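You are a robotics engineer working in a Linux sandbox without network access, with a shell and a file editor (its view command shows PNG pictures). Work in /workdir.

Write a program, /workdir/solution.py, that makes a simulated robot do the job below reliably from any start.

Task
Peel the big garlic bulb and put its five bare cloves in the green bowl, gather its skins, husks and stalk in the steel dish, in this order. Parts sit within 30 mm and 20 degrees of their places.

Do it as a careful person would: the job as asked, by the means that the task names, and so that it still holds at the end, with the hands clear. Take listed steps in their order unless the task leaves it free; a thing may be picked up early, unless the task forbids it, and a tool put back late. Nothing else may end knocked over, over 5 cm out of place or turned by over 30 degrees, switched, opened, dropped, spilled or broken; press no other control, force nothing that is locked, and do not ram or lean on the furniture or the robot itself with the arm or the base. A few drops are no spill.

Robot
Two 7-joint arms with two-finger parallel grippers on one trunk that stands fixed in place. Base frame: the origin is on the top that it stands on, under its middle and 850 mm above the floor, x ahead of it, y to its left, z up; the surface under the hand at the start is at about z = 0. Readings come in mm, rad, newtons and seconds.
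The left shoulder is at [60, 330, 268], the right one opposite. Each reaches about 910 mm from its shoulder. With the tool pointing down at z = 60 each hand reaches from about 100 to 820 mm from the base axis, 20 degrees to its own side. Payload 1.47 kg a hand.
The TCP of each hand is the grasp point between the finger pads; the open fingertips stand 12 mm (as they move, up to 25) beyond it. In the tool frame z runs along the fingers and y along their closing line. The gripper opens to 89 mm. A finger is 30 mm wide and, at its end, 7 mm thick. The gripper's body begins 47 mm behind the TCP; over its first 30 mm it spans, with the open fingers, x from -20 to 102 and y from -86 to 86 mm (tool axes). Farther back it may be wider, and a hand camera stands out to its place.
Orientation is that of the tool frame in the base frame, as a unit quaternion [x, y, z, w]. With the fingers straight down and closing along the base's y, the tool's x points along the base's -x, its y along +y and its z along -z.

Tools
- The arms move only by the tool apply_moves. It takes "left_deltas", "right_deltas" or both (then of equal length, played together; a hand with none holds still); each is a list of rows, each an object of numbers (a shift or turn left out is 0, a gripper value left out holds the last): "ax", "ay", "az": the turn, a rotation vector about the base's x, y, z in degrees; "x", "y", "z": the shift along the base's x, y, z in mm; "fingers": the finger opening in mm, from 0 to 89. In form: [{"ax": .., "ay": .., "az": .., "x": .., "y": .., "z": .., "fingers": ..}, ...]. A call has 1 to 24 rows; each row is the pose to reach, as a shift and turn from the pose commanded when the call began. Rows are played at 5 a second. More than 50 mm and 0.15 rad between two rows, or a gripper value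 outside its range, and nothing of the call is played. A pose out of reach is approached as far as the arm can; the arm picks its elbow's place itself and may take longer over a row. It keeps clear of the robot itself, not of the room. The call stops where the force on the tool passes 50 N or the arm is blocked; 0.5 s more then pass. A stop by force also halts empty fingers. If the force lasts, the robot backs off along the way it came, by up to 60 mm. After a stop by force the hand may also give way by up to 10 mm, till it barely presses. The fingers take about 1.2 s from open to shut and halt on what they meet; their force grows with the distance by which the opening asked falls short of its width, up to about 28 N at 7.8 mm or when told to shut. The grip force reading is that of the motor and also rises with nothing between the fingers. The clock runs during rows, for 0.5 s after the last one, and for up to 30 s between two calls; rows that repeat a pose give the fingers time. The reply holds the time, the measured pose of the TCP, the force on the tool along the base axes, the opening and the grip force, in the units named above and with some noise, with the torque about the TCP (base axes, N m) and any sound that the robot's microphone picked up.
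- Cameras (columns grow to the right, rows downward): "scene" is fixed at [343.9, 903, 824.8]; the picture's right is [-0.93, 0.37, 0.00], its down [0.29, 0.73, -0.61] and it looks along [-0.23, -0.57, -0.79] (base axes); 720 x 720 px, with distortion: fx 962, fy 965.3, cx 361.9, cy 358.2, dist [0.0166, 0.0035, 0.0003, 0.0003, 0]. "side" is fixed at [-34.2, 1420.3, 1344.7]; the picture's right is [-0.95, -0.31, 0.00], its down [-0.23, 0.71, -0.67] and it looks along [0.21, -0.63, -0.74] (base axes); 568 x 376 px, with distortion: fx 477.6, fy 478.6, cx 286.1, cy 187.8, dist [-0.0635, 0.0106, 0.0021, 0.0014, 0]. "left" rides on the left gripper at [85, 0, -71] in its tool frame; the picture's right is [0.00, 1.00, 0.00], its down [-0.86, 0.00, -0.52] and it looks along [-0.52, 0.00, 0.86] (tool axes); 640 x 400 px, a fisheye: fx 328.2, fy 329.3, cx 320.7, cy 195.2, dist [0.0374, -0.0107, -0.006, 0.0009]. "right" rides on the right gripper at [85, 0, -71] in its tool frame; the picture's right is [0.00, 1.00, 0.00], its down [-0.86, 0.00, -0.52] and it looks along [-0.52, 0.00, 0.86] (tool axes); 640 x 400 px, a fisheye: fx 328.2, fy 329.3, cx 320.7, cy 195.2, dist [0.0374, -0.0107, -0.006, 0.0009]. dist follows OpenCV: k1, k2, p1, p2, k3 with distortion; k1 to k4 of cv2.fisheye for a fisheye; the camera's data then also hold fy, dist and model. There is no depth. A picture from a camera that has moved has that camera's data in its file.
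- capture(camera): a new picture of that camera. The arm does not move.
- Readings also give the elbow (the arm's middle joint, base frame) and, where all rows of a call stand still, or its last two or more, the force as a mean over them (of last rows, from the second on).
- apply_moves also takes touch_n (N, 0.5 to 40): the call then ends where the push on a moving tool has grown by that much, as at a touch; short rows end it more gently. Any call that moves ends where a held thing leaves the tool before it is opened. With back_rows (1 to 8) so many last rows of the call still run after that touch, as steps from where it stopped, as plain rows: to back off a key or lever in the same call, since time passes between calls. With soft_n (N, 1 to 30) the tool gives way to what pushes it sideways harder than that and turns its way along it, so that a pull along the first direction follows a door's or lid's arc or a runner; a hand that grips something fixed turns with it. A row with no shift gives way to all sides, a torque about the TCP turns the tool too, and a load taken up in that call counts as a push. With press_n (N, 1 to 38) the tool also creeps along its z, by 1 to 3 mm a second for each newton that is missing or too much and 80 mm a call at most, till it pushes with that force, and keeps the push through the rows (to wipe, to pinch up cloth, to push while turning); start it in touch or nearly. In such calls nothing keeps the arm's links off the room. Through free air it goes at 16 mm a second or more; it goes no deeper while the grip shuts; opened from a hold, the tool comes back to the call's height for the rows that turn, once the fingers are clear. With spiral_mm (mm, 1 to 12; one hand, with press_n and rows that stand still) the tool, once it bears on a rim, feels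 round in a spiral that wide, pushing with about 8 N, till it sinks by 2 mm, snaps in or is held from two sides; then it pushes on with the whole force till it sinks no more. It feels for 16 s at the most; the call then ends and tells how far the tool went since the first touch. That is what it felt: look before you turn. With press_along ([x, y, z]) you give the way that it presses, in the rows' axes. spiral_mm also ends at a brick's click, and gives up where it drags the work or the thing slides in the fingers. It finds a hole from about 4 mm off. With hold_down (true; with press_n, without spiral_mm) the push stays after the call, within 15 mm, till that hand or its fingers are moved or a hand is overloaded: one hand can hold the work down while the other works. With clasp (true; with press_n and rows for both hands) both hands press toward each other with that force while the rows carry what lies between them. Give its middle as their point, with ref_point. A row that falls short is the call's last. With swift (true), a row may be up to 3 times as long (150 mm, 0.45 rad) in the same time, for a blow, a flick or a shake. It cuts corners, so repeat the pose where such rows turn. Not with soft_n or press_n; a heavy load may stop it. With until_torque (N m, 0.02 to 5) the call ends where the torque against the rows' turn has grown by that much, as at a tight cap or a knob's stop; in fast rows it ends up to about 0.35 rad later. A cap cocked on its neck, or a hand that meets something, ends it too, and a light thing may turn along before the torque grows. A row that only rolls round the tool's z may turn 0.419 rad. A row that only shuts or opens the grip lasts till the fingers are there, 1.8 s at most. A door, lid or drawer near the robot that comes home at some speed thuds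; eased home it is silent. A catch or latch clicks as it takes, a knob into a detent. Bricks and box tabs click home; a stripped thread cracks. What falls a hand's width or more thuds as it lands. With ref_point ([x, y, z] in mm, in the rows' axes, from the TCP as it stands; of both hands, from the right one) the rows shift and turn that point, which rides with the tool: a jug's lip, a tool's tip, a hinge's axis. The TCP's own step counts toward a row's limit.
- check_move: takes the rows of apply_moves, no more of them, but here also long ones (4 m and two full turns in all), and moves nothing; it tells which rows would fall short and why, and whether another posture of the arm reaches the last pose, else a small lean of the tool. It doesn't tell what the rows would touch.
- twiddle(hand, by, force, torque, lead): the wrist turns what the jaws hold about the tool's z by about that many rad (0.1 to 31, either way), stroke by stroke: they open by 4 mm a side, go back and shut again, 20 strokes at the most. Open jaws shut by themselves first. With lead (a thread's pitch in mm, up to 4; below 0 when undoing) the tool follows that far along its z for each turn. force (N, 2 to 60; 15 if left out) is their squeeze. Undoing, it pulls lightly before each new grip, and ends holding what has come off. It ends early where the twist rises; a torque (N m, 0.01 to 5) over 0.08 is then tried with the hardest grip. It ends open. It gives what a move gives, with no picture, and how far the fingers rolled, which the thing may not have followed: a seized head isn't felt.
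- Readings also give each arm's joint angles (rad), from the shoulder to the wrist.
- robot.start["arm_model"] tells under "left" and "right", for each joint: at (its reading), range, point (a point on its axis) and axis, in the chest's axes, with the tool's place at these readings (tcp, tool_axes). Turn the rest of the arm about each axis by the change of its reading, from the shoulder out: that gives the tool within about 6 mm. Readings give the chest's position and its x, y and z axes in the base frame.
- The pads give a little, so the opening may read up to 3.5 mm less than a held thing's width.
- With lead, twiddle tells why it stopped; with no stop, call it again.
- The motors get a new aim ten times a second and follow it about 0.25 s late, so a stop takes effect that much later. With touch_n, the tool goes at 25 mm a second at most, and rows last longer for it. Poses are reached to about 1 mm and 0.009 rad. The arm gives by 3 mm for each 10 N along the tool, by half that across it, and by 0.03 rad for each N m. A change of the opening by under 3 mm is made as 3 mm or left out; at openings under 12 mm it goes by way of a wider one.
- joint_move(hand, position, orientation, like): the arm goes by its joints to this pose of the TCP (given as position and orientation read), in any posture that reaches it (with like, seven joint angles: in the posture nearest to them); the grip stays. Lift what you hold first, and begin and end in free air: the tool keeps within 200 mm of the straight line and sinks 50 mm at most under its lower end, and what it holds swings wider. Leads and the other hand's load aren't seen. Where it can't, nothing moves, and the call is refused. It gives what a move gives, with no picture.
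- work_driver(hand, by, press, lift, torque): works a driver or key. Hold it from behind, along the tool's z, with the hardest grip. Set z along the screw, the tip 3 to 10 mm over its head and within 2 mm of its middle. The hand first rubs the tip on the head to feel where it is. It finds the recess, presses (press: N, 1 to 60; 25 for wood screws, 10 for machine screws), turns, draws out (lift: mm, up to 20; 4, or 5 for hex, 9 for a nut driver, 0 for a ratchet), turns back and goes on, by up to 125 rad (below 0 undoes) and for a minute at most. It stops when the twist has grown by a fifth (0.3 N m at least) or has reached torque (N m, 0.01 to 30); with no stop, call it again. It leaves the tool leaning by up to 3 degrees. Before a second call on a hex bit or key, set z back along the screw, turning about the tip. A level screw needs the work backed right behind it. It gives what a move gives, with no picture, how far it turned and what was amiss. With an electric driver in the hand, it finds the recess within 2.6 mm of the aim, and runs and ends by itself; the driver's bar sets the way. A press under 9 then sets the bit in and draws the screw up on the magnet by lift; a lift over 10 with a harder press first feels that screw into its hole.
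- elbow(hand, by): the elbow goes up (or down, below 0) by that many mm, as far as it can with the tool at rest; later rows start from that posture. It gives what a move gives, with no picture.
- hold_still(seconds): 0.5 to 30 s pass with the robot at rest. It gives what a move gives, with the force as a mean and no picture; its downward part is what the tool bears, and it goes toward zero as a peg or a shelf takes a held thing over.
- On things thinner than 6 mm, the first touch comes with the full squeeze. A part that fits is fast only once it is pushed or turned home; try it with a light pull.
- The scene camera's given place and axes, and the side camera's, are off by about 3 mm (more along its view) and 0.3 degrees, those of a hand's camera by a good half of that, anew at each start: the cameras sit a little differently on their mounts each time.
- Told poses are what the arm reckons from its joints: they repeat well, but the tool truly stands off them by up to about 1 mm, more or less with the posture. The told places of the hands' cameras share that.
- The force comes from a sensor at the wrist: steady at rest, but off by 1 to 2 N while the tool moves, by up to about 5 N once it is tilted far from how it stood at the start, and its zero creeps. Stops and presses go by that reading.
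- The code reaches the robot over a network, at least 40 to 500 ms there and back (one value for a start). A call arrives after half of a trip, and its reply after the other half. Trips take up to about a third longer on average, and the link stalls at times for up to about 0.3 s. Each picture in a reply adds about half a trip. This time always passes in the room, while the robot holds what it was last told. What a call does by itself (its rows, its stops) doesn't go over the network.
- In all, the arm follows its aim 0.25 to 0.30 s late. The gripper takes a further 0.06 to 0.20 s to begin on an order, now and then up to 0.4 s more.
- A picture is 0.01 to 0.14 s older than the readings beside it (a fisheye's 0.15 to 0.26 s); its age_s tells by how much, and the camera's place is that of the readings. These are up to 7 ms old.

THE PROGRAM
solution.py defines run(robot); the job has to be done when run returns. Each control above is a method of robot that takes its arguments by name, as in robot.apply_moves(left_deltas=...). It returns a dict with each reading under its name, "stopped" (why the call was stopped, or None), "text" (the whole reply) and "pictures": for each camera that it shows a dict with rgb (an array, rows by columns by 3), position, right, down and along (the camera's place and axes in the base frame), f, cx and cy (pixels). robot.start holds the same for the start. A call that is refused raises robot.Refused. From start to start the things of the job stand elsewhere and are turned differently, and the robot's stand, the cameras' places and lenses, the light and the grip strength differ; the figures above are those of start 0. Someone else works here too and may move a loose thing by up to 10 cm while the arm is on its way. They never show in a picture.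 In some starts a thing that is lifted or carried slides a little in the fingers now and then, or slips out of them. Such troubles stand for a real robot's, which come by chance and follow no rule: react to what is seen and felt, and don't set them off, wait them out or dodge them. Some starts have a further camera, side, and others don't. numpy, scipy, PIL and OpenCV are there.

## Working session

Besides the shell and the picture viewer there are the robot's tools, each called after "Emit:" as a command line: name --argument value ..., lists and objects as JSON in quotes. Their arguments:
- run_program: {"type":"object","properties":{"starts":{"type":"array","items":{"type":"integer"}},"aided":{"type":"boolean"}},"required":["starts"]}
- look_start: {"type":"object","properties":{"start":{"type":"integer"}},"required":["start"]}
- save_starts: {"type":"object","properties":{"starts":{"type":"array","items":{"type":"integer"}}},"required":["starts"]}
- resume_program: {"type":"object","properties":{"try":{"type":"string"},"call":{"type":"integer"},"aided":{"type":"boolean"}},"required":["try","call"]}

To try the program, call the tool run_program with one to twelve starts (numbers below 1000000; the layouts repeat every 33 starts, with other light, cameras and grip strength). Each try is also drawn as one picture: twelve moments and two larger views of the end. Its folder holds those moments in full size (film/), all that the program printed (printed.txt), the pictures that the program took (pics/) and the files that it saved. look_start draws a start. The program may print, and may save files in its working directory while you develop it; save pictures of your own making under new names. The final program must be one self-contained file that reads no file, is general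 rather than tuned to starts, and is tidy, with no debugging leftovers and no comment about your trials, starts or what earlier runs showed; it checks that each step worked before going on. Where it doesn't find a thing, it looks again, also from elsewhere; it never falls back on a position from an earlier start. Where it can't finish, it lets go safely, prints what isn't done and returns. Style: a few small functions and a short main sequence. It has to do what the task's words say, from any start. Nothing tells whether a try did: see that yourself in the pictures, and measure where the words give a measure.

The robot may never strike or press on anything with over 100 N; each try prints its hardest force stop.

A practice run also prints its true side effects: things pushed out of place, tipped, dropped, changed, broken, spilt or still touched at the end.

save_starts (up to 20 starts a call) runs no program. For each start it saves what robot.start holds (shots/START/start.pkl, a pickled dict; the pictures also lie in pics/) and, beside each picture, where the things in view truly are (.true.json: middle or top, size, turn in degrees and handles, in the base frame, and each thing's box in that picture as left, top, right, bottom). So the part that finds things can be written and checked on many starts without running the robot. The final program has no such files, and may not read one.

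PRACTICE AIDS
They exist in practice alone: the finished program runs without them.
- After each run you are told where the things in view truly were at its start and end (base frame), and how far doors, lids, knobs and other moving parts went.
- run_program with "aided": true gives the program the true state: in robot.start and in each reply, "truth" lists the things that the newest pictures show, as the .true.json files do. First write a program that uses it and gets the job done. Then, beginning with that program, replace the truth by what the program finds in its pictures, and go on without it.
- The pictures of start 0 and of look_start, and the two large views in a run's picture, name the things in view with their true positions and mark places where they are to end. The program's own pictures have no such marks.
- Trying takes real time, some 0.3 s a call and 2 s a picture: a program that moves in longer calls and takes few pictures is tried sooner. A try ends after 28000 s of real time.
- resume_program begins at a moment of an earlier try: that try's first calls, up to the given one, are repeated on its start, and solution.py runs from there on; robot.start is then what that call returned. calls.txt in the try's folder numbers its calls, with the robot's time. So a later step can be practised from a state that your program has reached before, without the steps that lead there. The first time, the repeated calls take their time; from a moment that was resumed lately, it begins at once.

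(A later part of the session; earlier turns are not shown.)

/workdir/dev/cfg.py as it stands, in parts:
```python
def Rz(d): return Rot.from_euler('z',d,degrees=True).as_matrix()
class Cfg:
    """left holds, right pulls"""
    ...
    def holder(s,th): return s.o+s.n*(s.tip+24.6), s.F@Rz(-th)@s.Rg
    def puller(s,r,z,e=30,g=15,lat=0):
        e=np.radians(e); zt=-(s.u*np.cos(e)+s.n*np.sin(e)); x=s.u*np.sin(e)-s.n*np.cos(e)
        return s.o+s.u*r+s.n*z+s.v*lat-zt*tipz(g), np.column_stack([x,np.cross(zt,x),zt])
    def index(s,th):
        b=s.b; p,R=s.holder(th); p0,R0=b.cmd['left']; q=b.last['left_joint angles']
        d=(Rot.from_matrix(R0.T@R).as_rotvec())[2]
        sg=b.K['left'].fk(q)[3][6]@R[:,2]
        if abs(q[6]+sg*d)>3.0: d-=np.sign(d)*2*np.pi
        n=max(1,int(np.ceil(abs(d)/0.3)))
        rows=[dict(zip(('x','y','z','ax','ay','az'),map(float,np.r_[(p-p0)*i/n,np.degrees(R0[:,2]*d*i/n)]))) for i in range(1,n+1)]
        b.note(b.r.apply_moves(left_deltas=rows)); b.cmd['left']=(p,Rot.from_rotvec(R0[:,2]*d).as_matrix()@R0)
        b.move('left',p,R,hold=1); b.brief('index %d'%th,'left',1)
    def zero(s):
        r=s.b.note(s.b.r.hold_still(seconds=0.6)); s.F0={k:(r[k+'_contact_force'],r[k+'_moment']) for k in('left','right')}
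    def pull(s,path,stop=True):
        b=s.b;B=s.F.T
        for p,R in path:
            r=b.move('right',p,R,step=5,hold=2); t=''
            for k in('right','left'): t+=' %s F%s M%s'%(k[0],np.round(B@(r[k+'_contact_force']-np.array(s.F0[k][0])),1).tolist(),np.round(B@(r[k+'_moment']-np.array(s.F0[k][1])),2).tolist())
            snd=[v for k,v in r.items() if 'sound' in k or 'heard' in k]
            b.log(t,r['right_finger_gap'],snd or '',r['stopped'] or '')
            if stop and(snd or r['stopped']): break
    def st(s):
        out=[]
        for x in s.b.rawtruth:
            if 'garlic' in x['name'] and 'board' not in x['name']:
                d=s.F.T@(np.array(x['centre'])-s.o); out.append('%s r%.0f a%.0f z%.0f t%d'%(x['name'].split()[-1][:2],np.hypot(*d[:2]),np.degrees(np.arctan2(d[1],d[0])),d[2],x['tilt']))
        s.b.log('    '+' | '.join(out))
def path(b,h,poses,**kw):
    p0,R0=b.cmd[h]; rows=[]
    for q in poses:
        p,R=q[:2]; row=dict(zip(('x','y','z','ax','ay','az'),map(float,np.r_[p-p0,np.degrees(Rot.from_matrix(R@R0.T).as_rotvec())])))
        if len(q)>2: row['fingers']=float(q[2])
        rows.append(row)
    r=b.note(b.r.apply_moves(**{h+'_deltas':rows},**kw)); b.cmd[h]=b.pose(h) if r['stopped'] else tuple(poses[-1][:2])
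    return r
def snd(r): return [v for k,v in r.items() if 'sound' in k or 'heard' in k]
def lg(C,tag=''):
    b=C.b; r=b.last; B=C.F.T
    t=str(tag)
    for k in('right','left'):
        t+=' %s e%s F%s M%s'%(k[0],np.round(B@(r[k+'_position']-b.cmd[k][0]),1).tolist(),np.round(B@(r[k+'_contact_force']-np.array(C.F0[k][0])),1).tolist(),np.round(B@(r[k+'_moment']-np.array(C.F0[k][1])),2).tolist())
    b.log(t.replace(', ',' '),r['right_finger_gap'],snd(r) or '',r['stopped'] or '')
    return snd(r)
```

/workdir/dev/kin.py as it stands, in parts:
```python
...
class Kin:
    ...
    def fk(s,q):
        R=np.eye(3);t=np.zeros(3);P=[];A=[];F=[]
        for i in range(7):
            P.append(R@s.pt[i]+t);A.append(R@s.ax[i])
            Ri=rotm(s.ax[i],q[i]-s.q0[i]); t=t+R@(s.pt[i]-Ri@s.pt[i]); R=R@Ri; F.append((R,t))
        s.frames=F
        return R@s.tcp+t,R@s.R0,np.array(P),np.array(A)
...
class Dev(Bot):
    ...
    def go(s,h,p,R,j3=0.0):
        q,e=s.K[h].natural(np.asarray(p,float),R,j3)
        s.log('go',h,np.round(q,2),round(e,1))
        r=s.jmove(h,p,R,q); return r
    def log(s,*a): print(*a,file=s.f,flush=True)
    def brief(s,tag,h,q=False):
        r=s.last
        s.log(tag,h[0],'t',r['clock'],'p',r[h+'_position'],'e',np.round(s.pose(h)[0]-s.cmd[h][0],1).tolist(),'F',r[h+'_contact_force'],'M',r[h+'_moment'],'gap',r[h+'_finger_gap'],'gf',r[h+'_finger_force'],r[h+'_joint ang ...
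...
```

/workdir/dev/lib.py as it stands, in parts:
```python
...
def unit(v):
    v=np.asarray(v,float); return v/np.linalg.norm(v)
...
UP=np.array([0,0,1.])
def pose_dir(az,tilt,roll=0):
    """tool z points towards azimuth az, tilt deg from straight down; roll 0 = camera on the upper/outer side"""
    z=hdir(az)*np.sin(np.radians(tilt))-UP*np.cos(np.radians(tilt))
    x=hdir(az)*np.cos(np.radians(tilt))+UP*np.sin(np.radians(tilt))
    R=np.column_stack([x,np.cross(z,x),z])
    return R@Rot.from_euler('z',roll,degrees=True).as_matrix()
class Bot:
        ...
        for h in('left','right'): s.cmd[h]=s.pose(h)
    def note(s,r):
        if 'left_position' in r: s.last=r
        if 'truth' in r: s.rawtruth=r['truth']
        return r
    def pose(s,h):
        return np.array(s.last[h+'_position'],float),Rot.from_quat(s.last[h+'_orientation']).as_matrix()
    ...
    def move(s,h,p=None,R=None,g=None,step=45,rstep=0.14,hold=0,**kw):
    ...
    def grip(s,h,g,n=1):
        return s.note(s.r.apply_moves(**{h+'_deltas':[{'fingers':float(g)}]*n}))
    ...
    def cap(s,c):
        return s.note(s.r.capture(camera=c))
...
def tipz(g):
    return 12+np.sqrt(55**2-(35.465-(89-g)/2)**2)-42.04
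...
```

```bash
cd /workdir; D=$(ls -d runs/* | tail -1); echo $D; cat $D/log.txt
```

```text
runs/028_start9
start r e[-0.5 0.8 -0.1] F[-0.1 0.3 0.2] M[0.0 -0.01 -0.01] l e[0.6 0.2 0.2] F[0.1 -0.7 0.0] M[0.03 0.01 -0.02] 18.9  
1 r e[-0.3 0.7 -0.2] F[0.1 -0.1 0.1] M[0.0 -0.05 -0.07] l e[0.4 0.2 0.0] F[0.0 -0.3 0.2] M[0.03 0.07 0.03] 18.9  
2 r e[-0.5 0.6 -0.2] F[-0.2 -0.2 0.1] M[-0.02 -0.02 -0.07] l e[0.5 0.3 0.1] F[0.4 0.4 0.1] M[0.0 0.0 0.08] 18.9  
3 r e[0.3 0.3 0.6] F[-0.6 0.2 1.5] M[0.01 0.07 -0.02] l e[0.6 -0.1 0.1] F[0.6 -0.2 -1.9] M[-0.04 0.04 -0.01] 18.9 ['pop, pop'] 
4 r e[0.1 0.3 0.2] F[-1.1 0.8 1.5] M[0.03 0.06 -0.05] l e[-0.2 0.2 -0.1] F[1.1 -1.0 -2.0] M[-0.04 0.04 0.0] 18.9  
5 r e[0.5 0.2 0.3] F[-0.0 0.3 2.0] M[0.01 0.04 -0.05] l e[0.1 0.0 0.0] F[-0.2 -0.5 -2.1] M[-0.01 0.05 0.0] 18.9  
6 r e[0.3 0.1 -0.0] F[-0.2 0.3 0.9] M[0.01 0.0 -0.06] l e[0.0 -0.1 -0.4] F[-0.0 -0.8 -1.6] M[0.02 0.05 0.02] 18.9  
r2 r e[-0.2 0.0 0.6] F[-2.2 0.3 2.6] M[-0.0 0.06 0.01] l e[0.7 0.1 -0.3] F[2.3 -0.5 -2.6] M[0.05 -0.05 0.01] 18.9  
r4 r e[-0.9 0.1 1.0] F[-3.5 0.0 2.4] M[0.02 0.1 -0.02] l e[1.4 0.1 -0.1] F[3.7 -0.4 -2.8] M[0.03 -0.1 0.01] 18.9 ['snap'] 
r6 r e[0.2 0.1 -0.1] F[-0.2 0.0 0.2] M[0.0 -0.05 0.01] l e[-0.3 0.0 0.2] F[0.3 -0.2 -0.4] M[0.04 0.04 -0.01] 18.9 ['pop, snap'] 
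r10 r e[-0.2 0.7 -0.1] F[-0.2 0.2 0.1] M[-0.01 -0.02 0.03] l e[-0.3 0.0 0.2] F[0.3 -0.4 -0.2] M[0.06 0.03 -0.01] 18.9  
 r e[0.1 0.1 -0.6] F[0.2 0.1 -0.1] M[-0.0 0.03 0.01] l e[-0.3 0.0 0.2] F[0.3 -0.3 -0.3] M[0.04 0.03 -0.01] 18.9  
    cl r46 a7 z24 t30 | cl r15 a85 z26 t30 | hu r48 a7 z36 t30 | hu r16 a83 z38 t30 | hu r17 a152 z38 t30 | hu r20 a-135 z38 t30 | hu r20 a-54 z38 t30 | sk r46 a-1 z30 t30 | sk r15 a176 z31 t30 | st r0 a0 z52 t30
```

```bash
cd /workdir; cat > dev/e12.py <<'E'
def push(b,C,f,n,step=0.6):
    C.zero(); prev=None
    for i in range(1,n):
        path(b,'right',[f(step*i)]*3)
        F=np.linalg.norm(np.array(b.last['right_contact_force'])-C.F0['right'][0])
        if F>0.6 or snd(b.last): lg(C,round(step*i,1))
        if snd(b.last): break
    path(b,'right',[f(step*i-3)]*3); lg(C,'back')
def run(robot):
    b=Dev(robot); C=Cfg(b)
    b.cmd['left']=C.holder(18)
    def flat(r,z,e=0):
        p,R=C.puller(r,z,e,g=0); return p,R@Rz(90)
    C.index(90); b.log('lateral')
    b.move('right',*C.puller(30,63,15),g=24,step=15); b.move('right',*C.puller(12,58,15,lat=4),step=5,hold=1)
    push(b,C,lambda d:C.puller(12,58,15,lat=4+d),16)
    b.move('right',*C.puller(45,60,15,lat=4),step=15); b.cap('right'); C.st()
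    C.index(162); b.log('inward')
    b.move('right',*C.puller(30,62,0,g=0),g=0,step=15); b.move('right',*C.puller(19,62,0,g=0),step=5,hold=1)
    push(b,C,lambda d:C.puller(19-d,62,0,g=0),16)
    b.move('right',*C.puller(45,60,15),step=15); b.cap('right'); C.st()
    C.index(234); b.log('up')
    b.move('right',*flat(45,55),g=0,step=15);b.move('right',*flat(13,51),step=5,hold=1); b.brief('flat','right',1)
    push(b,C,lambda d:flat(13,51+d),16)
    b.move('right',*flat(45,55),step=15); b.move('right',*C.puller(45,60,15),step=15); b.cap('right'); C.st()
E
cat dev/lib.py dev/kin.py dev/cfg.py dev/e12.py > solution.py
```

```text
(no output)
```

Emit:
resume_program --try "runs/025_start9" --call 77 --aided true

```text
start 9: the program ran to its end; ended at 194 s after 61 calls; force stops 0; side effects: big garlic is still touched; picture: runs/029_start9/film.png
truly, at the start (base frame, mm): bowl middle [217.0, -211.0, 34.0], turned -115.0 degrees; steel dish middle [254.0, 211.0, 30.0], turned 60.0 degrees; purple garlic husk middle [239.0, -25.0, 38.0], turned -78.0 degrees; purple garlic husk middle [245.0, -8.0, 38.0], turned -78.0 degrees; purple garlic husk middle [233.0, 6.0, 38.0], turned -78.0 degrees; purple garlic husk middle [212.0, -2.0, 38.0], turned -78.0 degrees; purple garlic husk middle [217.0, -27.0, 38.0], turned -78.0 degrees; big garlic skin middle [232.0, -27.0, 32.0], turned -78.0 degrees; big garlic skin middle [226.0, 4.0, 32.0], turned -78.0 degrees; big garlic stalk middle [229.0, -11.0, 52.0], turned -78.0 degrees; little garlic board middle [229.0, -11.0, 4.0], turned -78.0 degrees
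truly, at the end (base frame, mm): bowl middle [217.0, -211.0, 34.0], turned -115.0 degrees; big garlic clove middle [464.0, -133.0, 14.0], turned -90.0 degrees; big garlic clove middle [353.0, 10.0, 40.0], turned 32.0 degrees; big garlic clove middle [346.0, -3.0, 47.0], turned 32.0 degrees; big garlic clove middle [361.0, -16.0, 55.0], turned 32.0 degrees; big garlic clove middle [380.0, -4.0, 48.0], turned 32.0 degrees; steel dish middle [254.0, 211.0, 30.0], turned 60.0 degrees; purple garlic husk middle [465.0, -145.0, 14.0], turned -90.0 degrees; purple garlic husk middle [351.0, 16.0, 48.0], turned 33.0 degrees; purple garlic husk middle [346.0, 2.0, 57.0], turned 34.0 degrees; purple garlic husk middle [436.0, -14.0, 3.0], turned 77.0 degrees; purple garlic husk middle [381.0, 2.0, 58.0], turned 32.0 degrees; big garlic skin middle [458.0, -139.0, 14.0], turned -90.0 degrees; big garlic skin middle [368.0, -141.0, 14.0], turned 90.0 degrees; big garlic stalk middle [362.0, 13.0, 68.0], turned 32.0 degrees; little garlic board middle [229.0, -11.0, 4.0], turned -78.0 degrees
```

```bash
cd /workdir; D=$(ls -d runs/* | tail -1); echo $D; grep -v index $D/log.txt;  python3 dev/mont.py $(ls $D/pics/*right.png | tail -3) -p 360,5,58 -m 48 -s 400 -c 3
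```

```text
runs/029_start9
lateral
6.6 r e[0.1 0.3 0.1] F[0.5 -1.0 -0.2] M[0.01 -0.01 0.02] l e[-0.6 0.4 0.5] F[-0.5 1.1 0.4] M[0.0 -0.01 0.01] 24.4  
7.2 r e[0.6 0.1 -0.1] F[-0.4 -1.6 0.3] M[-0.0 0.04 0.01] l e[-0.4 0.5 0.3] F[0.1 1.5 -0.6] M[0.06 -0.03 0.02] 24.8  
7.8 r e[0.3 0.4 -0.2] F[0.3 -0.6 -0.6] M[-0.0 0.05 0.04] l e[0.4 0.9 0.7] F[-0.7 0.7 0.0] M[0.03 -0.08 0.01] 24.4  
8.4 r e[0.2 -0.4 -0.3] F[0.1 -0.7 -0.4] M[0.01 0.02 0.03] l e[0.3 0.7 0.6] F[-0.4 0.9 -0.1] M[0.0 -0.04 0.01] 24.4  
9.0 r e[0.2 0.4 -0.4] F[0.1 0.0 0.2] M[0.0 -0.02 0.0] l e[0.4 0.5 0.5] F[-0.1 0.1 -0.3] M[-0.01 -0.03 0.0] 24.4 ['pop'] 
back r e[0.3 0.7 -0.5] F[-0.2 0.1 0.2] M[-0.0 -0.03 0.01] l e[0.4 0.5 0.5] F[-0.0 0.1 -0.2] M[-0.01 -0.02 0.0] 24.4 ['snap'] 
    cl r144 a46 z-67 t85 | cl r15 a4 z26 t30 | cl r18 a-142 z26 t30 | hu r152 a44 z-73 t85 | hu r17 a7 z37 t30 | hu r17 a66 z38 t30 | hu r20 a137 z38 t30 | hu r19 a-141 z38 t30 | sk r144 a43 z-70 t85 | sk r107 a4 z-71 t85 | st r1 a76 z52 t30
inward
3.6 r e[0.1 1.0 -0.6] F[-0.0 -0.1 0.1] M[0.01 -0.01 -0.02] l e[0.2 0.7 0.5] F[0.1 0.2 -0.2] M[-0.04 0.01 0.0] 0.0 ['pop'] 
back r e[0.4 0.4 -0.2] F[-0.3 0.0 0.3] M[0.01 -0.02 -0.0] l e[0.1 0.6 0.4] F[0.1 0.0 -0.2] M[-0.01 0.01 0.0] 0.0 ['pop, snap'] 
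    cl r144 a46 z-67 t85 | cl r14 a-71 z26 t30 | cl r19 a68 z26 t30 | hu r152 a44 z-73 t85 | hu r16 a-67 z37 t30 | hu r17 a0 z37 t30 | hu r77 a97 z-17 t103 | hu r21 a145 z38 t30 | sk r144 a43 z-70 t85 | sk r107 a4 z-71 t85 | st r1 a76 z52 t30
up
flat r t 165.4 p [360.7, -20.6, 85.1] e [0.7, -0.9, -0.2] F [0.1, 1.2, -2.3] M [0.22, 0.02, 0.01] gap 0.0 gf 20.3 [0.141, 0.14, 0.314, 2.602, 1.749, 0.88, 2.023]  
7.8 r e[-0.3 0.6 -0.1] F[-0.4 0.5 -0.2] M[-0.0 0.03 0.06] l e[-0.0 1.0 0.6] F[0.0 -0.1 -0.1] M[0.02 0.01 -0.0] 0.0  
8.4 r e[-0.2 0.6 -0.7] F[-0.5 0.4 -0.2] M[0.0 0.02 0.04] l e[-0.0 1.0 0.6] F[0.1 0.1 -0.0] M[-0.01 0.01 0.0] 0.0  
back r e[0.5 0.6 -0.3] F[-0.6 0.2 -0.1] M[-0.01 0.01 0.03] l e[-0.0 1.0 0.6] F[-0.2 -0.1 0.0] M[0.01 -0.04 -0.0] 0.0  
    cl r144 a46 z-67 t85 | cl r14 a-149 z26 t30 | cl r14 a-76 z26 t30 | cl r19 a3 z27 t30 | cl r21 a76 z27 t30 | hu r152 a44 z-73 t85 | hu r15 a-144 z37 t30 | hu r15 a-73 z37 t30 | hu r77 a97 z-17 t103 | hu r22 a77 z38 t30 | sk r144 a43 z-70 t85 | sk r107 a4 z-71 t85 | st r2 a83 z52 t30
```

View /workdir/out/m.png

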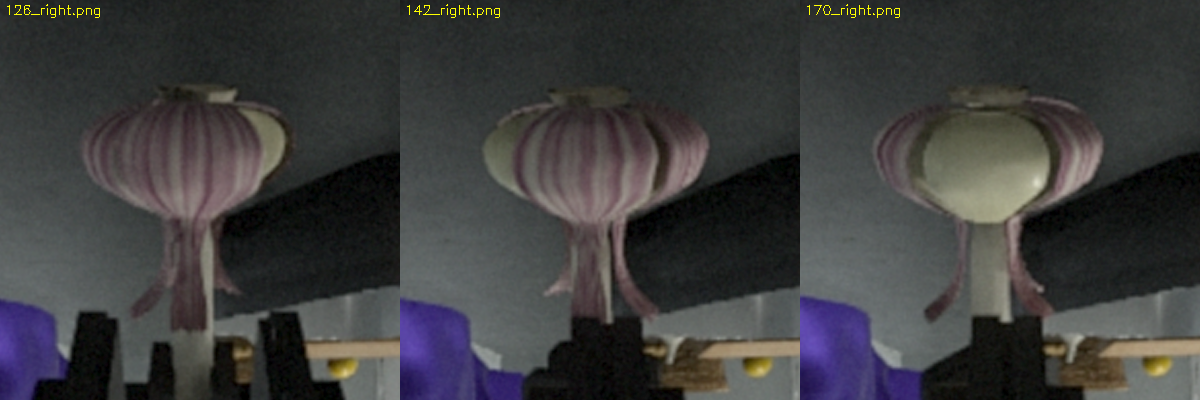

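```bash
cd /workdir; cat >> dev/cfg.py <<'E'
def swing(C,pose,deg,piv,shift=(0,0,0),axis=None):
    """rotate pose about -v (bottom outward) through bulb point piv=(r,z), then shift in (u,v,n)"""
    p,R=pose; c=C.o+C.u*piv[0]+C.n*piv[1]
    Q=Rot.from_rotvec((-C.v if axis is None else C.F@unit(axis))*np.radians(deg)).as_matrix()
    return c+Q@(p-c)+C.F@np.array(shift,float),Q@R
E
cat > dev/e10.py <<'E'
def run(robot):
    b=Dev(robot); C=Cfg(b)
    b.cmd['left']=C.holder(0); P=b.cmd['right']=C.puller(25.5,49)
    C.F0={'right':([0.7,0.8,-1.5],[0,0.09,0.03]),'left':([0.2,0.4,-0.2],[-0.01,0.03,-0.02])}
    for a in(2,4,6,8):
        path(b,'right',[swing(C,P,a,(3,40))]); lg(C,a)
    for d in(2,4,6,10):
        path(b,'right',[swing(C,P,a,(3,40),(d,0,-min(d/5,2)))]); lg(C,'r%d'%d)
    path(b,'right',[swing(C,P,a,(3,40),(d,0,-2)) for d in(14,20,30)]); lg(C)
    b.cap('left'); C.st()
E
cat dev/lib.py dev/kin.py dev/cfg.py dev/e10.py > solution.py
```

```text
(no output)
```

Emit:
resume_program --try "runs/018_start9" --call 33 --aided true

```text
start 9: the program ran to its end; ended at 61 s after 10 calls; force stops 0; side effects: big garlic is still touched; big skin is still touched; picture: runs/030_start9/film.png
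truly, at the start (base frame, mm): bowl middle [217.0, -211.0, 34.0], turned -115.0 degrees; steel dish middle [254.0, 211.0, 30.0], turned 60.0 degrees; purple garlic husk middle [239.0, -25.0, 38.0], turned -78.0 degrees; purple garlic husk middle [245.0, -8.0, 38.0], turned -78.0 degrees; purple garlic husk middle [233.0, 6.0, 38.0], turned -78.0 degrees; purple garlic husk middle [212.0, -2.0, 38.0], turned -78.0 degrees; purple garlic husk middle [217.0, -27.0, 38.0], turned -78.0 degrees; big garlic skin middle [232.0, -27.0, 32.0], turned -78.0 degrees; big garlic skin middle [226.0, 4.0, 32.0], turned -78.0 degrees; big garlic stalk middle [229.0, -11.0, 52.0], turned -78.0 degrees; little garlic board middle [229.0, -11.0, 4.0], turned -78.0 degrees
truly, at the end (base frame, mm): bowl middle [217.0, -211.0, 34.0], turned -115.0 degrees; big garlic clove middle [366.0, -13.0, 53.0], turned -90.0 degrees; big garlic clove middle [366.0, 12.0, 38.0], turned -90.0 degrees; steel dish middle [254.0, 211.0, 30.0], turned 60.0 degrees; purple garlic husk middle [367.0, -8.0, 65.0], turned -90.0 degrees; purple garlic husk middle [415.0, -6.0, 6.0], turned -92.0 degrees; purple garlic husk middle [367.0, 19.0, 48.0], turned -90.0 degrees; purple garlic husk middle [345.0, 17.0, 49.0], turned -90.0 degrees; purple garlic husk middle [345.0, -5.0, 64.0], turned -91.0 degrees; big garlic skin middle [359.0, -36.0, 73.0], turned -91.0 degrees; big garlic skin middle [362.0, 34.0, 14.0], turned -95.0 degrees; big garlic stalk middle [360.0, 13.0, 68.0], turned -90.0 degrees; little garlic board middle [229.0, -11.0, 4.0], turned -78.0 degrees
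```

```bash
cd /workdir; D=$(ls -d runs/* | tail -1); echo $D; cat $D/log.txt
```

```text
runs/030_start9
2 r e[-0.3 0.7 0.2] F[0.3 0.5 0.3] M[0.0 0.0 -0.01] l e[0.5 0.3 0.1] F[0.1 -0.7 -0.1] M[0.02 0.04 -0.0] 18.9 ['pop, pop'] 
4 r e[-0.4 0.6 -0.4] F[0.3 -0.1 0.3] M[-0.0 -0.01 -0.01] l e[0.5 0.4 0.1] F[0.1 -0.4 -0.1] M[0.07 0.06 -0.0] 18.9 ['snap'] 
6 r e[0.1 0.1 -0.5] F[-0.3 0.3 -0.3] M[0.01 -0.05 -0.02] l e[0.8 0.1 0.4] F[0.7 -1.1 0.5] M[0.08 0.01 -0.01] 18.9  
8 r e[-0.1 0.5 0.2] F[0.1 0.0 0.1] M[-0.02 0.06 0.0] l e[0.7 0.3 0.2] F[0.5 0.0 -0.5] M[0.02 0.01 -0.0] 18.9 ['pop, pop, pop'] 
r2 r e[-0.0 0.1 0.3] F[-1.5 0.1 1.0] M[0.03 0.05 -0.05] l e[1.2 -0.1 0.2] F[2.1 -0.5 -1.0] M[-0.01 -0.08 -0.0] 18.9 ['pop'] 
r4 r e[-1.5 0.1 0.4] F[-2.2 0.0 1.0] M[0.03 0.11 -0.05] l e[1.2 0.1 0.2] F[3.1 -0.8 -1.1] M[0.05 -0.08 -0.01] 18.9  
r6 r e[0.4 0.7 -0.1] F[0.2 0.1 0.2] M[-0.02 -0.03 0.01] l e[-0.0 0.3 0.4] F[0.0 -0.1 -0.1] M[0.02 0.0 -0.01] 18.9  
r10 r e[-0.1 0.0 -0.0] F[0.3 -0.2 0.5] M[0.0 -0.05 -0.01] l e[0.6 0.2 0.4] F[0.1 -0.1 0.0] M[0.02 0.02 -0.0] 18.9  
 r e[-0.2 0.5 -0.7] F[0.3 -0.1 0.4] M[0.01 -0.04 -0.0] l e[0.6 0.2 0.4] F[0.2 -0.4 -0.3] M[0.07 0.01 -0.0] 18.9  
    cl r16 a21 z26 t30 | cl r15 a157 z26 t30 | hu r18 a22 z39 t34 | hu r57 a105 z-11 t103 | hu r17 a155 z38 t30 | hu r20 a-130 z38 t30 | hu r20 a-47 z40 t34 | sk r45 a-1 z32 t35 | sk r45 a177 z16 t85 | st r0 a0 z52 t30
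```

```bash
cd /workdir; cat > dev/e12.py <<'E'
def push(b,C,f,n,step=0.5,fmax=3.2):
    C.zero(); prev=None
    for i in range(1,n):
        path(b,'right',[f(step*i)]*3)
        F=np.linalg.norm(np.array(b.last['right_contact_force'])-C.F0['right'][0])
        if F>0.6 or snd(b.last): lg(C,round(step*i,1))
        if snd(b.last) or F>fmax: break
    path(b,'right',[f(step*i-4)]*3); b.log('back',snd(b.last))
def run(robot):
    b=Dev(robot); C=Cfg(b)
    b.cmd['left']=C.holder(0)
    def flat(r,z,e=0):
        p,R=C.puller(r,z,e,g=0); return p,R@Rz(90)
    b.log('down')
    b.move('right',*flat(50,66),g=0,step=15);b.move('right',*flat(26,62),step=5,hold=1)
    push(b,C,lambda d:flat(26,62-d),16,fmax=2.5)
    b.move('right',*flat(50,66),step=15)
    b.log('belly')
    b.move('right',*flat(50,28),step=15);b.move('right',*flat(31,27),step=5,hold=1)
    push(b,C,lambda d:flat(31-d,27),16,fmax=4)
    b.move('right',*flat(50,28),step=15)
    b.log('inward')
    b.move('right',*flat(50,53),step=15);b.move('right',*flat(33.5,53),step=5,hold=1)
    push(b,C,lambda d:flat(33.5-d,53),16)
    b.move('right',*flat(50,53),step=15)
    b.log('lateral')
    b.move('right',*C.puller(45,60),g=30,step=15); b.move('right',*C.puller(25.5,49,lat=3),step=5,hold=1)
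    push(b,C,lambda d:C.puller(25.5,49,lat=3+d),16)
    b.move('right',*C.puller(45,60),step=15)
    b.log('up')
    b.move('right',*flat(50,42),g=0,step=15);b.move('right',*flat(29.5,42),step=5,hold=1)
    push(b,C,lambda d:flat(29.5,42+d),16)
    b.move('right',*flat(50,42),step=15); b.cap('left'); C.st()
E
cat dev/lib.py dev/kin.py dev/cfg.py dev/e12.py > solution.py
```

```text
(no output)
```

Emit:
resume_program --try "runs/016_start9" --call 26 --aided true

```text
start 9: the program ran to its end; ended at 166 s after 86 calls; force stops 0; side effects: big garlic is still touched; picture: runs/031_start9/film.png
truly, at the start (base frame, mm): bowl middle [217.0, -211.0, 34.0], turned -115.0 degrees; steel dish middle [254.0, 211.0, 30.0], turned 60.0 degrees; purple garlic husk middle [239.0, -25.0, 38.0], turned -78.0 degrees; purple garlic husk middle [245.0, -8.0, 38.0], turned -78.0 degrees; purple garlic husk middle [233.0, 6.0, 38.0], turned -78.0 degrees; purple garlic husk middle [212.0, -2.0, 38.0], turned -78.0 degrees; purple garlic husk middle [217.0, -27.0, 38.0], turned -78.0 degrees; big garlic skin middle [232.0, -27.0, 32.0], turned -78.0 degrees; big garlic skin middle [226.0, 4.0, 32.0], turned -78.0 degrees; big garlic stalk middle [229.0, -11.0, 52.0], turned -78.0 degrees; little garlic board middle [229.0, -11.0, 4.0], turned -78.0 degrees
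truly, at the end (base frame, mm): bowl middle [217.0, -211.0, 34.0], turned -115.0 degrees; steel dish middle [254.0, 211.0, 30.0], turned 60.0 degrees; purple garlic husk middle [367.0, -8.0, 64.0], turned -90.0 degrees; purple garlic husk middle [376.0, 6.0, 56.0], turned -90.0 degrees; purple garlic husk middle [367.0, 20.0, 48.0], turned -90.0 degrees; purple garlic husk middle [345.0, 17.0, 49.0], turned -90.0 degrees; purple garlic husk middle [345.0, -5.0, 62.0], turned -90.0 degrees; big garlic skin middle [361.0, -11.0, 58.0], turned -86.0 degrees; big garlic skin middle [360.0, 17.0, 43.0], turned -90.0 degrees; big garlic stalk middle [360.0, 13.0, 68.0], turned -90.0 degrees; little garlic board middle [229.0, -11.0, 4.0], turned -78.0 degrees
```

```bash
cd /workdir; D=$(ls -d runs/* | tail -1); echo $D; grep -v index $D/log.txt | sed 's/ l e.*\] \([0-9.]* \)/ /'
```

```text
runs/031_start9
down
2.5 r e[0.4 0.1 0.1] F[0.3 -0.5 1.5] M[0.0 0.04 -0.04]  
3.0 r e[0.4 0.1 0.6] F[0.4 -0.5 1.9] M[0.0 0.02 -0.06]  
3.5 r e[0.0 0.1 0.7] F[0.8 -0.5 2.6] M[0.0 0.05 -0.04] ['snap'] 
back []
belly
2.0 r e[0.7 -0.2 0.1] F[0.5 0.0 0.5] M[0.0 -0.06 0.01]  
2.5 r e[0.6 0.4 0.5] F[0.6 0.2 0.2] M[0.01 -0.05 0.03]  
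3.0 r e[0.6 -0.1 0.9] F[1.1 0.2 0.4] M[0.01 -0.07 -0.03]  
3.5 r e[1.1 -0.1 0.9] F[1.1 0.5 0.4] M[0.0 -0.06 0.01]  
4.0 r e[0.6 0.3 0.0] F[1.7 -0.5 0.7] M[0.0 -0.06 0.01] ['pop'] 
back []
inward
7.5 r e[1.9 0.2 0.8] F[1.4 -0.4 0.4] M[0.0 0.04 -0.01]  
back []
lateral
back []
up
back []
    hu r18 a23 z38 t30 | hu r16 a89 z39 t30 | hu r17 a156 z39 t30 | hu r20 a-130 z38 t30 | hu r20 a-49 z38 t30 | sk r16 a4 z32 t30 | sk r16 a180 z33 t30 | st r0 a0 z52 t30
```

```bash
cd /workdir; python3 - <<'E'
import re
s=open('dev/kin.py').read()
s=s.replace("    def log(s,*a):","""    def note(s,r):
        z=[v for k,v in r.items() if 'sound' in k or 'heard' in k]
        if z and hasattr(s,'f'): s.log('   ~',r.get('clock'),z[0])
        return super().note(r)
    def log(s,*a):""")
open('dev/kin.py','w').write(s)
E
wc -l runs/029_start9/calls.txt
cat > dev/e13.py <<'E'
def run(robot):
    b=Dev(robot); C=Cfg(b)
    b.cmd['left']=C.holder(234)
    def flat(r,z,e=10,g=20,lat=0):
        p,R=C.puller(r,z,e,g=g,lat=lat); return p,R@Rz(90)
    b.move('right',*flat(45,30),g=34,step=15); P=flat(15,23.5,lat=2); b.move('right',*P,step=5,hold=1); C.zero(); b.brief('at','right',1); b.cap('right')
    b.grip('right',0); path(b,'right',[P]*3); lg(C,'grip'); b.cap('right')
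    for d in(1,2,3,4,5,6,7,8,10,12):
        path(b,'right',[swing(C,P,0,(0,0),(d,0,0))]*3); lg(C,d)
    path(b,'right',[swing(C,P,0,(0,0),(d,0,0)) for d in(16,24,34,45)]); lg(C); b.cap('right'); C.st()
    p,R=b.cmd['right']; b.move('right',p+UP*70-C.n*0,R,step=25)
    R2=pose_dir(90,0,90) if pose_dir(90,0,90)[:,0]@R[:,0]>0 else pose_dir(90,0,-90)
    b.move('right',[217,-211,160],R2,step=25); b.brief('over','right',1); b.move('right',[217,-211,60],R2,step=20); b.cap('right'); b.grip('right',40); b.brief('open','right'); b.move('right',[217,-211,160],R2); b.cap('right'); b.st()
E
cat dev/lib.py dev/kin.py dev/cfg.py dev/e13.py > solution.py
```

```text
138 runs/029_start9/calls.txt
```

Emit:
resume_program --try "runs/029_start9" --call 138 --aided true

```text
start 9: the program ran to its end; ended at 228 s after 26 calls; force stops 0; side effects: big garlic is still touched; picture: runs/032_start9/film.png
truly, at the start (base frame, mm): bowl middle [217.0, -211.0, 34.0], turned -115.0 degrees; steel dish middle [254.0, 211.0, 30.0], turned 60.0 degrees; purple garlic husk middle [239.0, -25.0, 38.0], turned -78.0 degrees; purple garlic husk middle [245.0, -8.0, 38.0], turned -78.0 degrees; purple garlic husk middle [233.0, 6.0, 38.0], turned -78.0 degrees; purple garlic husk middle [212.0, -2.0, 38.0], turned -78.0 degrees; purple garlic husk middle [217.0, -27.0, 38.0], turned -78.0 degrees; big garlic skin middle [232.0, -27.0, 32.0], turned -78.0 degrees; big garlic skin middle [226.0, 4.0, 32.0], turned -78.0 degrees; big garlic stalk middle [229.0, -11.0, 52.0], turned -78.0 degrees; little garlic board middle [229.0, -11.0, 4.0], turned -78.0 degrees
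truly, at the end (base frame, mm): bowl middle [217.0, -211.0, 34.0], turned -115.0 degrees; big garlic clove middle [464.0, -133.0, 14.0], turned -90.0 degrees; big garlic clove middle [351.0, 15.0, 38.0], turned 31.0 degrees; big garlic clove middle [358.0, -12.0, 50.0], turned 33.0 degrees; big garlic clove middle [377.0, -1.0, 45.0], turned 31.0 degrees; steel dish middle [254.0, 211.0, 30.0], turned 60.0 degrees; purple garlic husk middle [465.0, -145.0, 14.0], turned -90.0 degrees; purple garlic husk middle [349.0, 20.0, 48.0], turned 31.0 degrees; purple garlic husk middle [343.0, 5.0, 56.0], turned 32.0 degrees; purple garlic husk middle [436.0, -14.0, 3.0], turned 77.0 degrees; purple garlic husk middle [379.0, 4.0, 56.0], turned 31.0 degrees; big garlic skin middle [458.0, -139.0, 14.0], turned -90.0 degrees; big garlic skin middle [368.0, -141.0, 14.0], turned 90.0 degrees; big garlic stalk middle [360.0, 15.0, 67.0], turned 31.0 degrees; little garlic board middle [229.0, -11.0, 4.0], turned -78.0 degrees
```

```bash
cd /workdir; D=$(ls -d runs/* | tail -1); echo $D; grep -v index $D/log.txt;  python3 dev/mont.py $(ls $D/pics/*right.png | tail -4) -z 0.9 -c 2
```

```text
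runs/032_start9
at r t 200.5 p [363.1, -33.4, 66.1] e [1.1, -0.0, -0.3] F [1.0, 1.1, -2.3] M [0.17, 0.1, 0.1] gap 34.0 gf 0.0 [0.183, 0.129, 0.339, 2.587, 1.662, 0.695, 2.147]  
grip r e[0.9 1.5 1.3] F[3.4 -1.1 3.2] M[0.04 0.2 -0.02] l e[-0.7 0.7 -0.2] F[-2.9 1.5 -3.0] M[-0.05 0.22 0.03] 15.5  
1 r e[0.2 1.3 1.0] F[2.3 -0.7 3.3] M[0.03 0.19 -0.03] l e[-0.5 0.5 -0.5] F[-2.1 1.0 -3.3] M[-0.06 0.14 0.01] 15.5  
2 r e[1.5 1.3 0.9] F[2.3 -0.4 2.5] M[-0.06 0.15 -0.02] l e[-0.6 0.5 -0.2] F[-2.5 0.3 -2.0] M[0.04 0.09 -0.0] 12.4  
3 r e[0.4 1.3 1.0] F[2.1 -0.4 2.5] M[-0.06 0.15 -0.03] l e[-0.6 0.5 -0.2] F[-2.5 0.2 -2.0] M[0.05 0.07 -0.01] 12.4  
   ~ 209.3 pop
4 r e[0.0 0.0 0.0] F[0.9 -0.4 0.2] M[0.0 -0.07 -0.01] l e[-0.1 0.9 0.5] F[-1.3 0.1 0.5] M[0.02 0.04 -0.0] 0.0 ['pop'] stopped in row 3 (right hand): the held thing left the tool; the commanded pose is now the measured one
   ~ 210.6 snap
5 r e[-0.2 -0.3 -0.1] F[-0.1 -0.2 0.0] M[0.01 -0.01 -0.03] l e[-0.0 0.8 0.4] F[-0.1 0.1 0.3] M[-0.01 -0.01 0.0] 0.0 ['snap'] 
6 r e[-0.1 0.5 0.5] F[-0.1 -0.1 0.2] M[0.0 -0.03 -0.01] l e[-0.1 0.8 0.4] F[-0.3 0.3 0.5] M[-0.03 -0.03 0.01] 0.0  
7 r e[-0.3 -0.3 0.2] F[-0.0 0.0 0.4] M[0.0 -0.07 0.0] l e[-0.1 0.8 0.4] F[-0.1 0.2 0.4] M[-0.03 -0.01 0.01] 0.0  
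8 r e[0.3 -0.4 0.4] F[-0.1 0.0 0.2] M[-0.0 -0.03 0.01] l e[-0.0 0.8 0.4] F[-0.2 0.3 0.1] M[-0.03 -0.03 0.01] 0.0  
10 r e[-0.0 -0.5 0.4] F[-0.1 0.1 0.2] M[-0.01 -0.04 0.03] l e[-0.1 0.8 0.4] F[-0.3 0.0 0.3] M[0.0 -0.04 0.0] 0.0  
12 r e[-0.4 -0.1 0.5] F[-0.2 -0.2 0.0] M[0.0 -0.01 -0.01] l e[-0.0 0.8 0.4] F[-0.1 0.0 0.3] M[0.0 -0.01 0.0] 0.0  
 r e[0.5 -0.4 0.5] F[-0.2 -0.1 0.4] M[-0.0 -0.07 -0.02] l e[-0.1 0.8 0.4] F[-0.1 0.0 0.3] M[0.0 -0.01 0.01] 0.0  
    cl r144 a46 z-67 t85 | cl r19 a-151 z27 t26 | cl r16 a-91 z27 t26 | cl r13 a-9 z24 t26 | cl r17 a87 z26 t26 | hu r152 a44 z-73 t85 | hu r19 a-145 z39 t26 | hu r17 a-86 z38 t26 | hu r77 a97 z-17 t103 | hu r19 a84 z38 t26 | sk r144 a43 z-70 t85 | sk r107 a4 z-71 t85 | st r2 a180 z53 t26
over r t 223.4 p [229.7, -199.0, 159.9] e [12.7, 12.0, -0.1] F [0.6, 0.1, -0.4] M [0.0, 0.09, 0.01] gap 0.0 gf 22.8 [-0.22, -1.285, 0.728, 2.922, 0.78, 1.457, 3.063]  
open r t 226.5 p [230.3, -198.7, 128.8] e [13.3, 12.3, 68.8] F [0.4, 0.0, -0.3] M [0.0, 0.05, 0.01] gap 39.9 gf 0.0   
    cl 464,-133,14 y-90 t85 | cl 351,15,38 y31 t26 | cl 358,-12,50 y33 t26 | cl 377,-1,45 y31 t26 | hu 465,-145,14 y-90 t85 | hu 349,20,48 y31 t26 | hu 343,5,56 y32 t26 | hu 436,-14,3 y77 t103 | hu 379,4,56 y31 t26 | sk 458,-139,14 y-90 t85 | sk 368,-141,14 y90 t85 | st 360,15,67 y31 t26
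```

View /workdir/out/m.png

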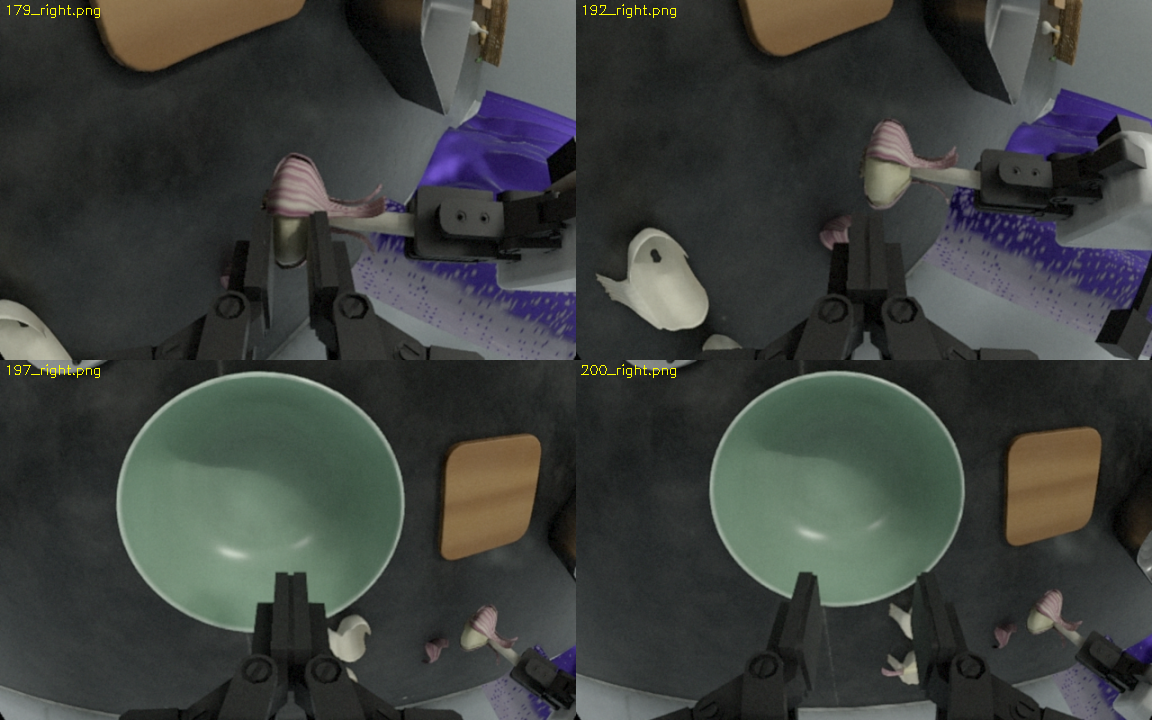

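```bash
cd /workdir; cat > dev/p1.py <<'E'
class Peel:
    def __init__(s,b,H,P,W,tilt=45):
        s.b=b; s.H=H; s.P=P; sg=1 if H=='left' else -1; t=np.radians(tilt); s.sg=sg
        n=np.array([0,sg*np.sin(t),np.cos(t)]); u=np.array([0,-sg*np.cos(t),np.sin(t)]); s.F=np.column_stack([u,np.cross(n,u),n]); s.o=np.array(W,float)-n*26
        s.th=0
    def setgrip(s,pb,Rb):
        """bulb pose in holder tool frame"""
        s.pb=np.array(pb,float); s.Rb=Rb; s.pb0=s.pb.copy(); s.Rb0=Rb.copy()
    def holder(s,th):
        R=s.F@Rz(-th)@s.Rb.T; return s.o-R@s.pb,R
    def puller(s,r,z,e,g=15,lat=0,roll=0):
        e=np.radians(e); zt=-np.array([np.cos(e),0,np.sin(e)]); x=np.array([np.sin(e),0,-np.cos(e)])
        return s.o+s.F@(np.array([r,lat,z])-zt*tipz(g)), s.F@np.column_stack([x,np.cross(zt,x),zt])@Rz(roll)
    def index(s,th):
        b=s.b;H=s.H; s.th=th; p,R=s.holder(th); p0,R0=b.cmd[H]; q=b.last[H+'_joint angles']
        d=(Rot.from_matrix(R0.T@R).as_rotvec())[2]
        sg=b.K[H].fk(q)[3][6]@R[:,2]
        if abs(q[6]+sg*d)>np.pi: d-=np.sign(d)*2*np.pi
        n=int(np.ceil(abs(d)/0.35))
        if n>1:
            rows=[dict(zip(('ax','ay','az'),map(float,np.degrees(R0[:,2]*d*i/n)))) for i in range(1,n+1)]
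            b.note(b.r.apply_moves(**{H+'_deltas':rows})); b.cmd[H]=(p0,Rot.from_rotvec(R0[:,2]*d).as_matrix()@R0)
        b.move(H,p,R,hold=1)
    def truth(s):
        s.b.cap(s.P); out={}
        for x in s.b.rawtruth:
            if 'garlic' in x['name'] and 'board' not in x['name']: out.setdefault(x['name'].split()[-1],[]).append(np.array(x['centre'],float))
        return out
    def update(s):
        T=s.truth(); p,R=s.b.pose(s.H)
        if 'stalk' not in T: return T
        c=R.T@(T['stalk'][0]-p); piv=np.array([0,0,16.]); c0=s.pb0+s.Rb0@[0,0,52]
        a=np.arctan2(c[0]-c0[0],c0[2]-piv[2]); Q=Rot.from_euler('y',a).as_matrix()
        s.pb=piv+Q@(s.pb0-piv); s.Rb=Q@s.Rb0; s.piv=np.degrees(a)
        return T
    def state(s,T):
        out=''
        for k in('skin','husk','clove'):
            L=[]
            for c in T.get(k,[]):
                d=s.F.T@(c-s.o); L.append('%d'%((np.degrees(np.arctan2(d[1],d[0]))+s.th)%360) if np.hypot(*d[:2])<26 and 15<d[2]<45 else ('H' if np.linalg.norm(c-s.b.pose(s.P)[0])<75 and c[2]>25 else 'T'))
            out+=' %s:%s'%(k,','.join(L))
        return out
    def force(s):
        return s.F.T@(np.array(s.b.last[s.P+'_contact_force'])-s.F0)
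    def step(s,pose,d):
        r=path(s.b,s.P,[(pose[0]+s.F@np.array(d,float),pose[1])]*2); return r
    def shell(s,th,r,z,e,g,spot,err=(0,0,0)):
        b=s.b;P=s.P
        s.index(th); b.move(P,*s.puller(r+40,z+40*np.tan(np.radians(e)),e),g=g,step=25)
        T=s.update(); s.index(th); b.log('== shell',th,'piv %.1f'%s.piv,s.state(T))
        pose=s.puller(r+err[0],z+err[2],e,lat=err[1]); b.move(P,*pose,step=8,hold=2); s.F0=np.array(b.last[P+'_contact_force'])
        r_=b.grip(P,0); gap=r_[P+'_finger_gap']; popped='pop' in str(snd(r_)); t='gap %.1f F%s'%(gap,np.round(s.force(),1))
        if gap<3: b.log(t,'EMPTY'); b.grip(P,g); b.move(P,*s.puller(r+40,z+40*np.tan(np.radians(e)),e),step=15); return
        k=0; free=False
        for attempt in range(4):
            while not popped and k<len(NUDGE):
                popped='pop' in str(snd(s.step(pose,NUDGE[k]))); t+=' n%d%s'%(k,np.round(s.force(),1)); k+=1
            for d in(1.8,3.2,5):
                s.step(pose,(d,0,-0.15*d)); f=s.force(); t+=' o%s%s'%(d,np.round(f,1))
                if f[0]<-1.0: break
            else: free=True; break
            popped=False; s.step(pose,(0,0,0))
        b.log(t,free)
        path(b,P,[(pose[0]+s.F@[d,0,-1.5],pose[1]) for d in(8,12,18,26,36,48)])
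        b.log('   after',s.state(s.truth()))
        p,R=b.cmd[P]; b.move(P,[spot[0],spot[1],110],R,step=35); b.move(P,[spot[0],spot[1],30],R,step=5,touch_n=1.5)
        b.log('   touch z',b.last[P+'_position'][2]); b.grip(P,g+10); b.move(P,b.cmd[P][0]-R[:,2]*40+UP*40,R,step=25)
NUDGE=[(-.8,0,0),(-1.6,0,0),(-2.4,0,0),(-1,1.2,0),(-1,-1.2,0),(-3.2,0,0)]
def thing(b,name): return [x for x in b.rawtruth if name in x['name']][0]
def setup(robot):
    b=Dev(robot); H,P='left','right'; C=Peel(b,H,P,(370,0,60)); tip=78; c=270
    C.setgrip((0,0,tip+24.6),pose_dir(c,0).T); return b,C
def run(robot):
    b,C=setup(robot); H,P=C.H,C.P
    s=thing(b,'big garlic stalk'); G=np.array(s['centre'][:2]+[0.]); yaw=s['yaw']
    b.go(P,[370,-220,260],pose_dir(90,30,180))
    R=Rz(yaw)@C.Rb.T; p=G+UP*C.pb[2]
    b.go(H,p+UP*80,R); b.move(H,p+UP*40,R,g=30); b.move(H,p,R,step=15,hold=1); b.grip(H,0); b.move(H,p+UP*50,R,step=15)
    p,R=C.holder(0); b.move(H,p+UP*30,R,step=25); b.move(H,p,R,step=15,hold=1); b.brief('work',H,1)
    for th,spot in((0,(490,-170)),(180,(490,-90))): C.shell(th,25.5,49,25,28,spot)
    for k in range(5): C.shell(18+72*k,11,58,15,14,(300+45*k,-110 if k else -100))
    C.index(18); b.move(P,*C.puller(50,60,15),step=25); b.log(C.state(C.update())); b.brief('end',H,1); b.brief('end',P,1)
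E
cat dev/lib.py dev/kin.py dev/cfg.py dev/p1.py > solution.py
```

```text
(no output)
```

Emit:
run_program --starts '[9]' --aided true

```text
start 9: the program ran to its end; ended at 187 s after 130 calls; force stops 0; side effects: big garlic is still touched; picture: runs/033_start9/film.png
truly, at the start (base frame, mm): bowl middle [217.0, -211.0, 34.0], turned -115.0 degrees; steel dish middle [254.0, 211.0, 30.0], turned 60.0 degrees; purple garlic husk middle [239.0, -25.0, 38.0], turned -78.0 degrees; purple garlic husk middle [245.0, -8.0, 38.0], turned -78.0 degrees; purple garlic husk middle [233.0, 6.0, 38.0], turned -78.0 degrees; purple garlic husk middle [212.0, -2.0, 38.0], turned -78.0 degrees; purple garlic husk middle [217.0, -27.0, 38.0], turned -78.0 degrees; big garlic skin middle [232.0, -27.0, 32.0], turned -78.0 degrees; big garlic skin middle [226.0, 4.0, 32.0], turned -78.0 degrees; big garlic stalk middle [229.0, -11.0, 52.0], turned -78.0 degrees; little garlic board middle [229.0, -11.0, 4.0], turned -78.0 degrees
truly, at the end (base frame, mm): bowl middle [217.0, -211.0, 34.0], turned -115.0 degrees; big garlic clove middle [366.0, 34.0, 11.0], turned -157.0 degrees; big garlic clove middle [331.0, -13.0, 12.0], turned -139.0 degrees; steel dish middle [254.0, 211.0, 30.0], turned 60.0 degrees; purple garlic husk middle [368.0, -3.0, 79.0], turned -143.0 degrees; purple garlic husk middle [344.0, -101.0, 12.0], turned 172.0 degrees; purple garlic husk middle [388.0, -99.0, 12.0], turned 176.0 degrees; purple garlic husk middle [367.0, 44.0, 17.0], turned -157.0 degrees; purple garlic husk middle [327.0, -12.0, 25.0], turned -141.0 degrees; big garlic skin middle [326.0, -4.0, 22.0], turned 154.0 degrees; big garlic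 skin middle [370.0, 36.0, 18.0], turned -127.0 degrees; big garlic stalk middle [371.0, 17.0, 76.0], turned -132.0 degrees; little garlic board middle [229.0, -11.0, 4.0], turned -78.0 degrees
```

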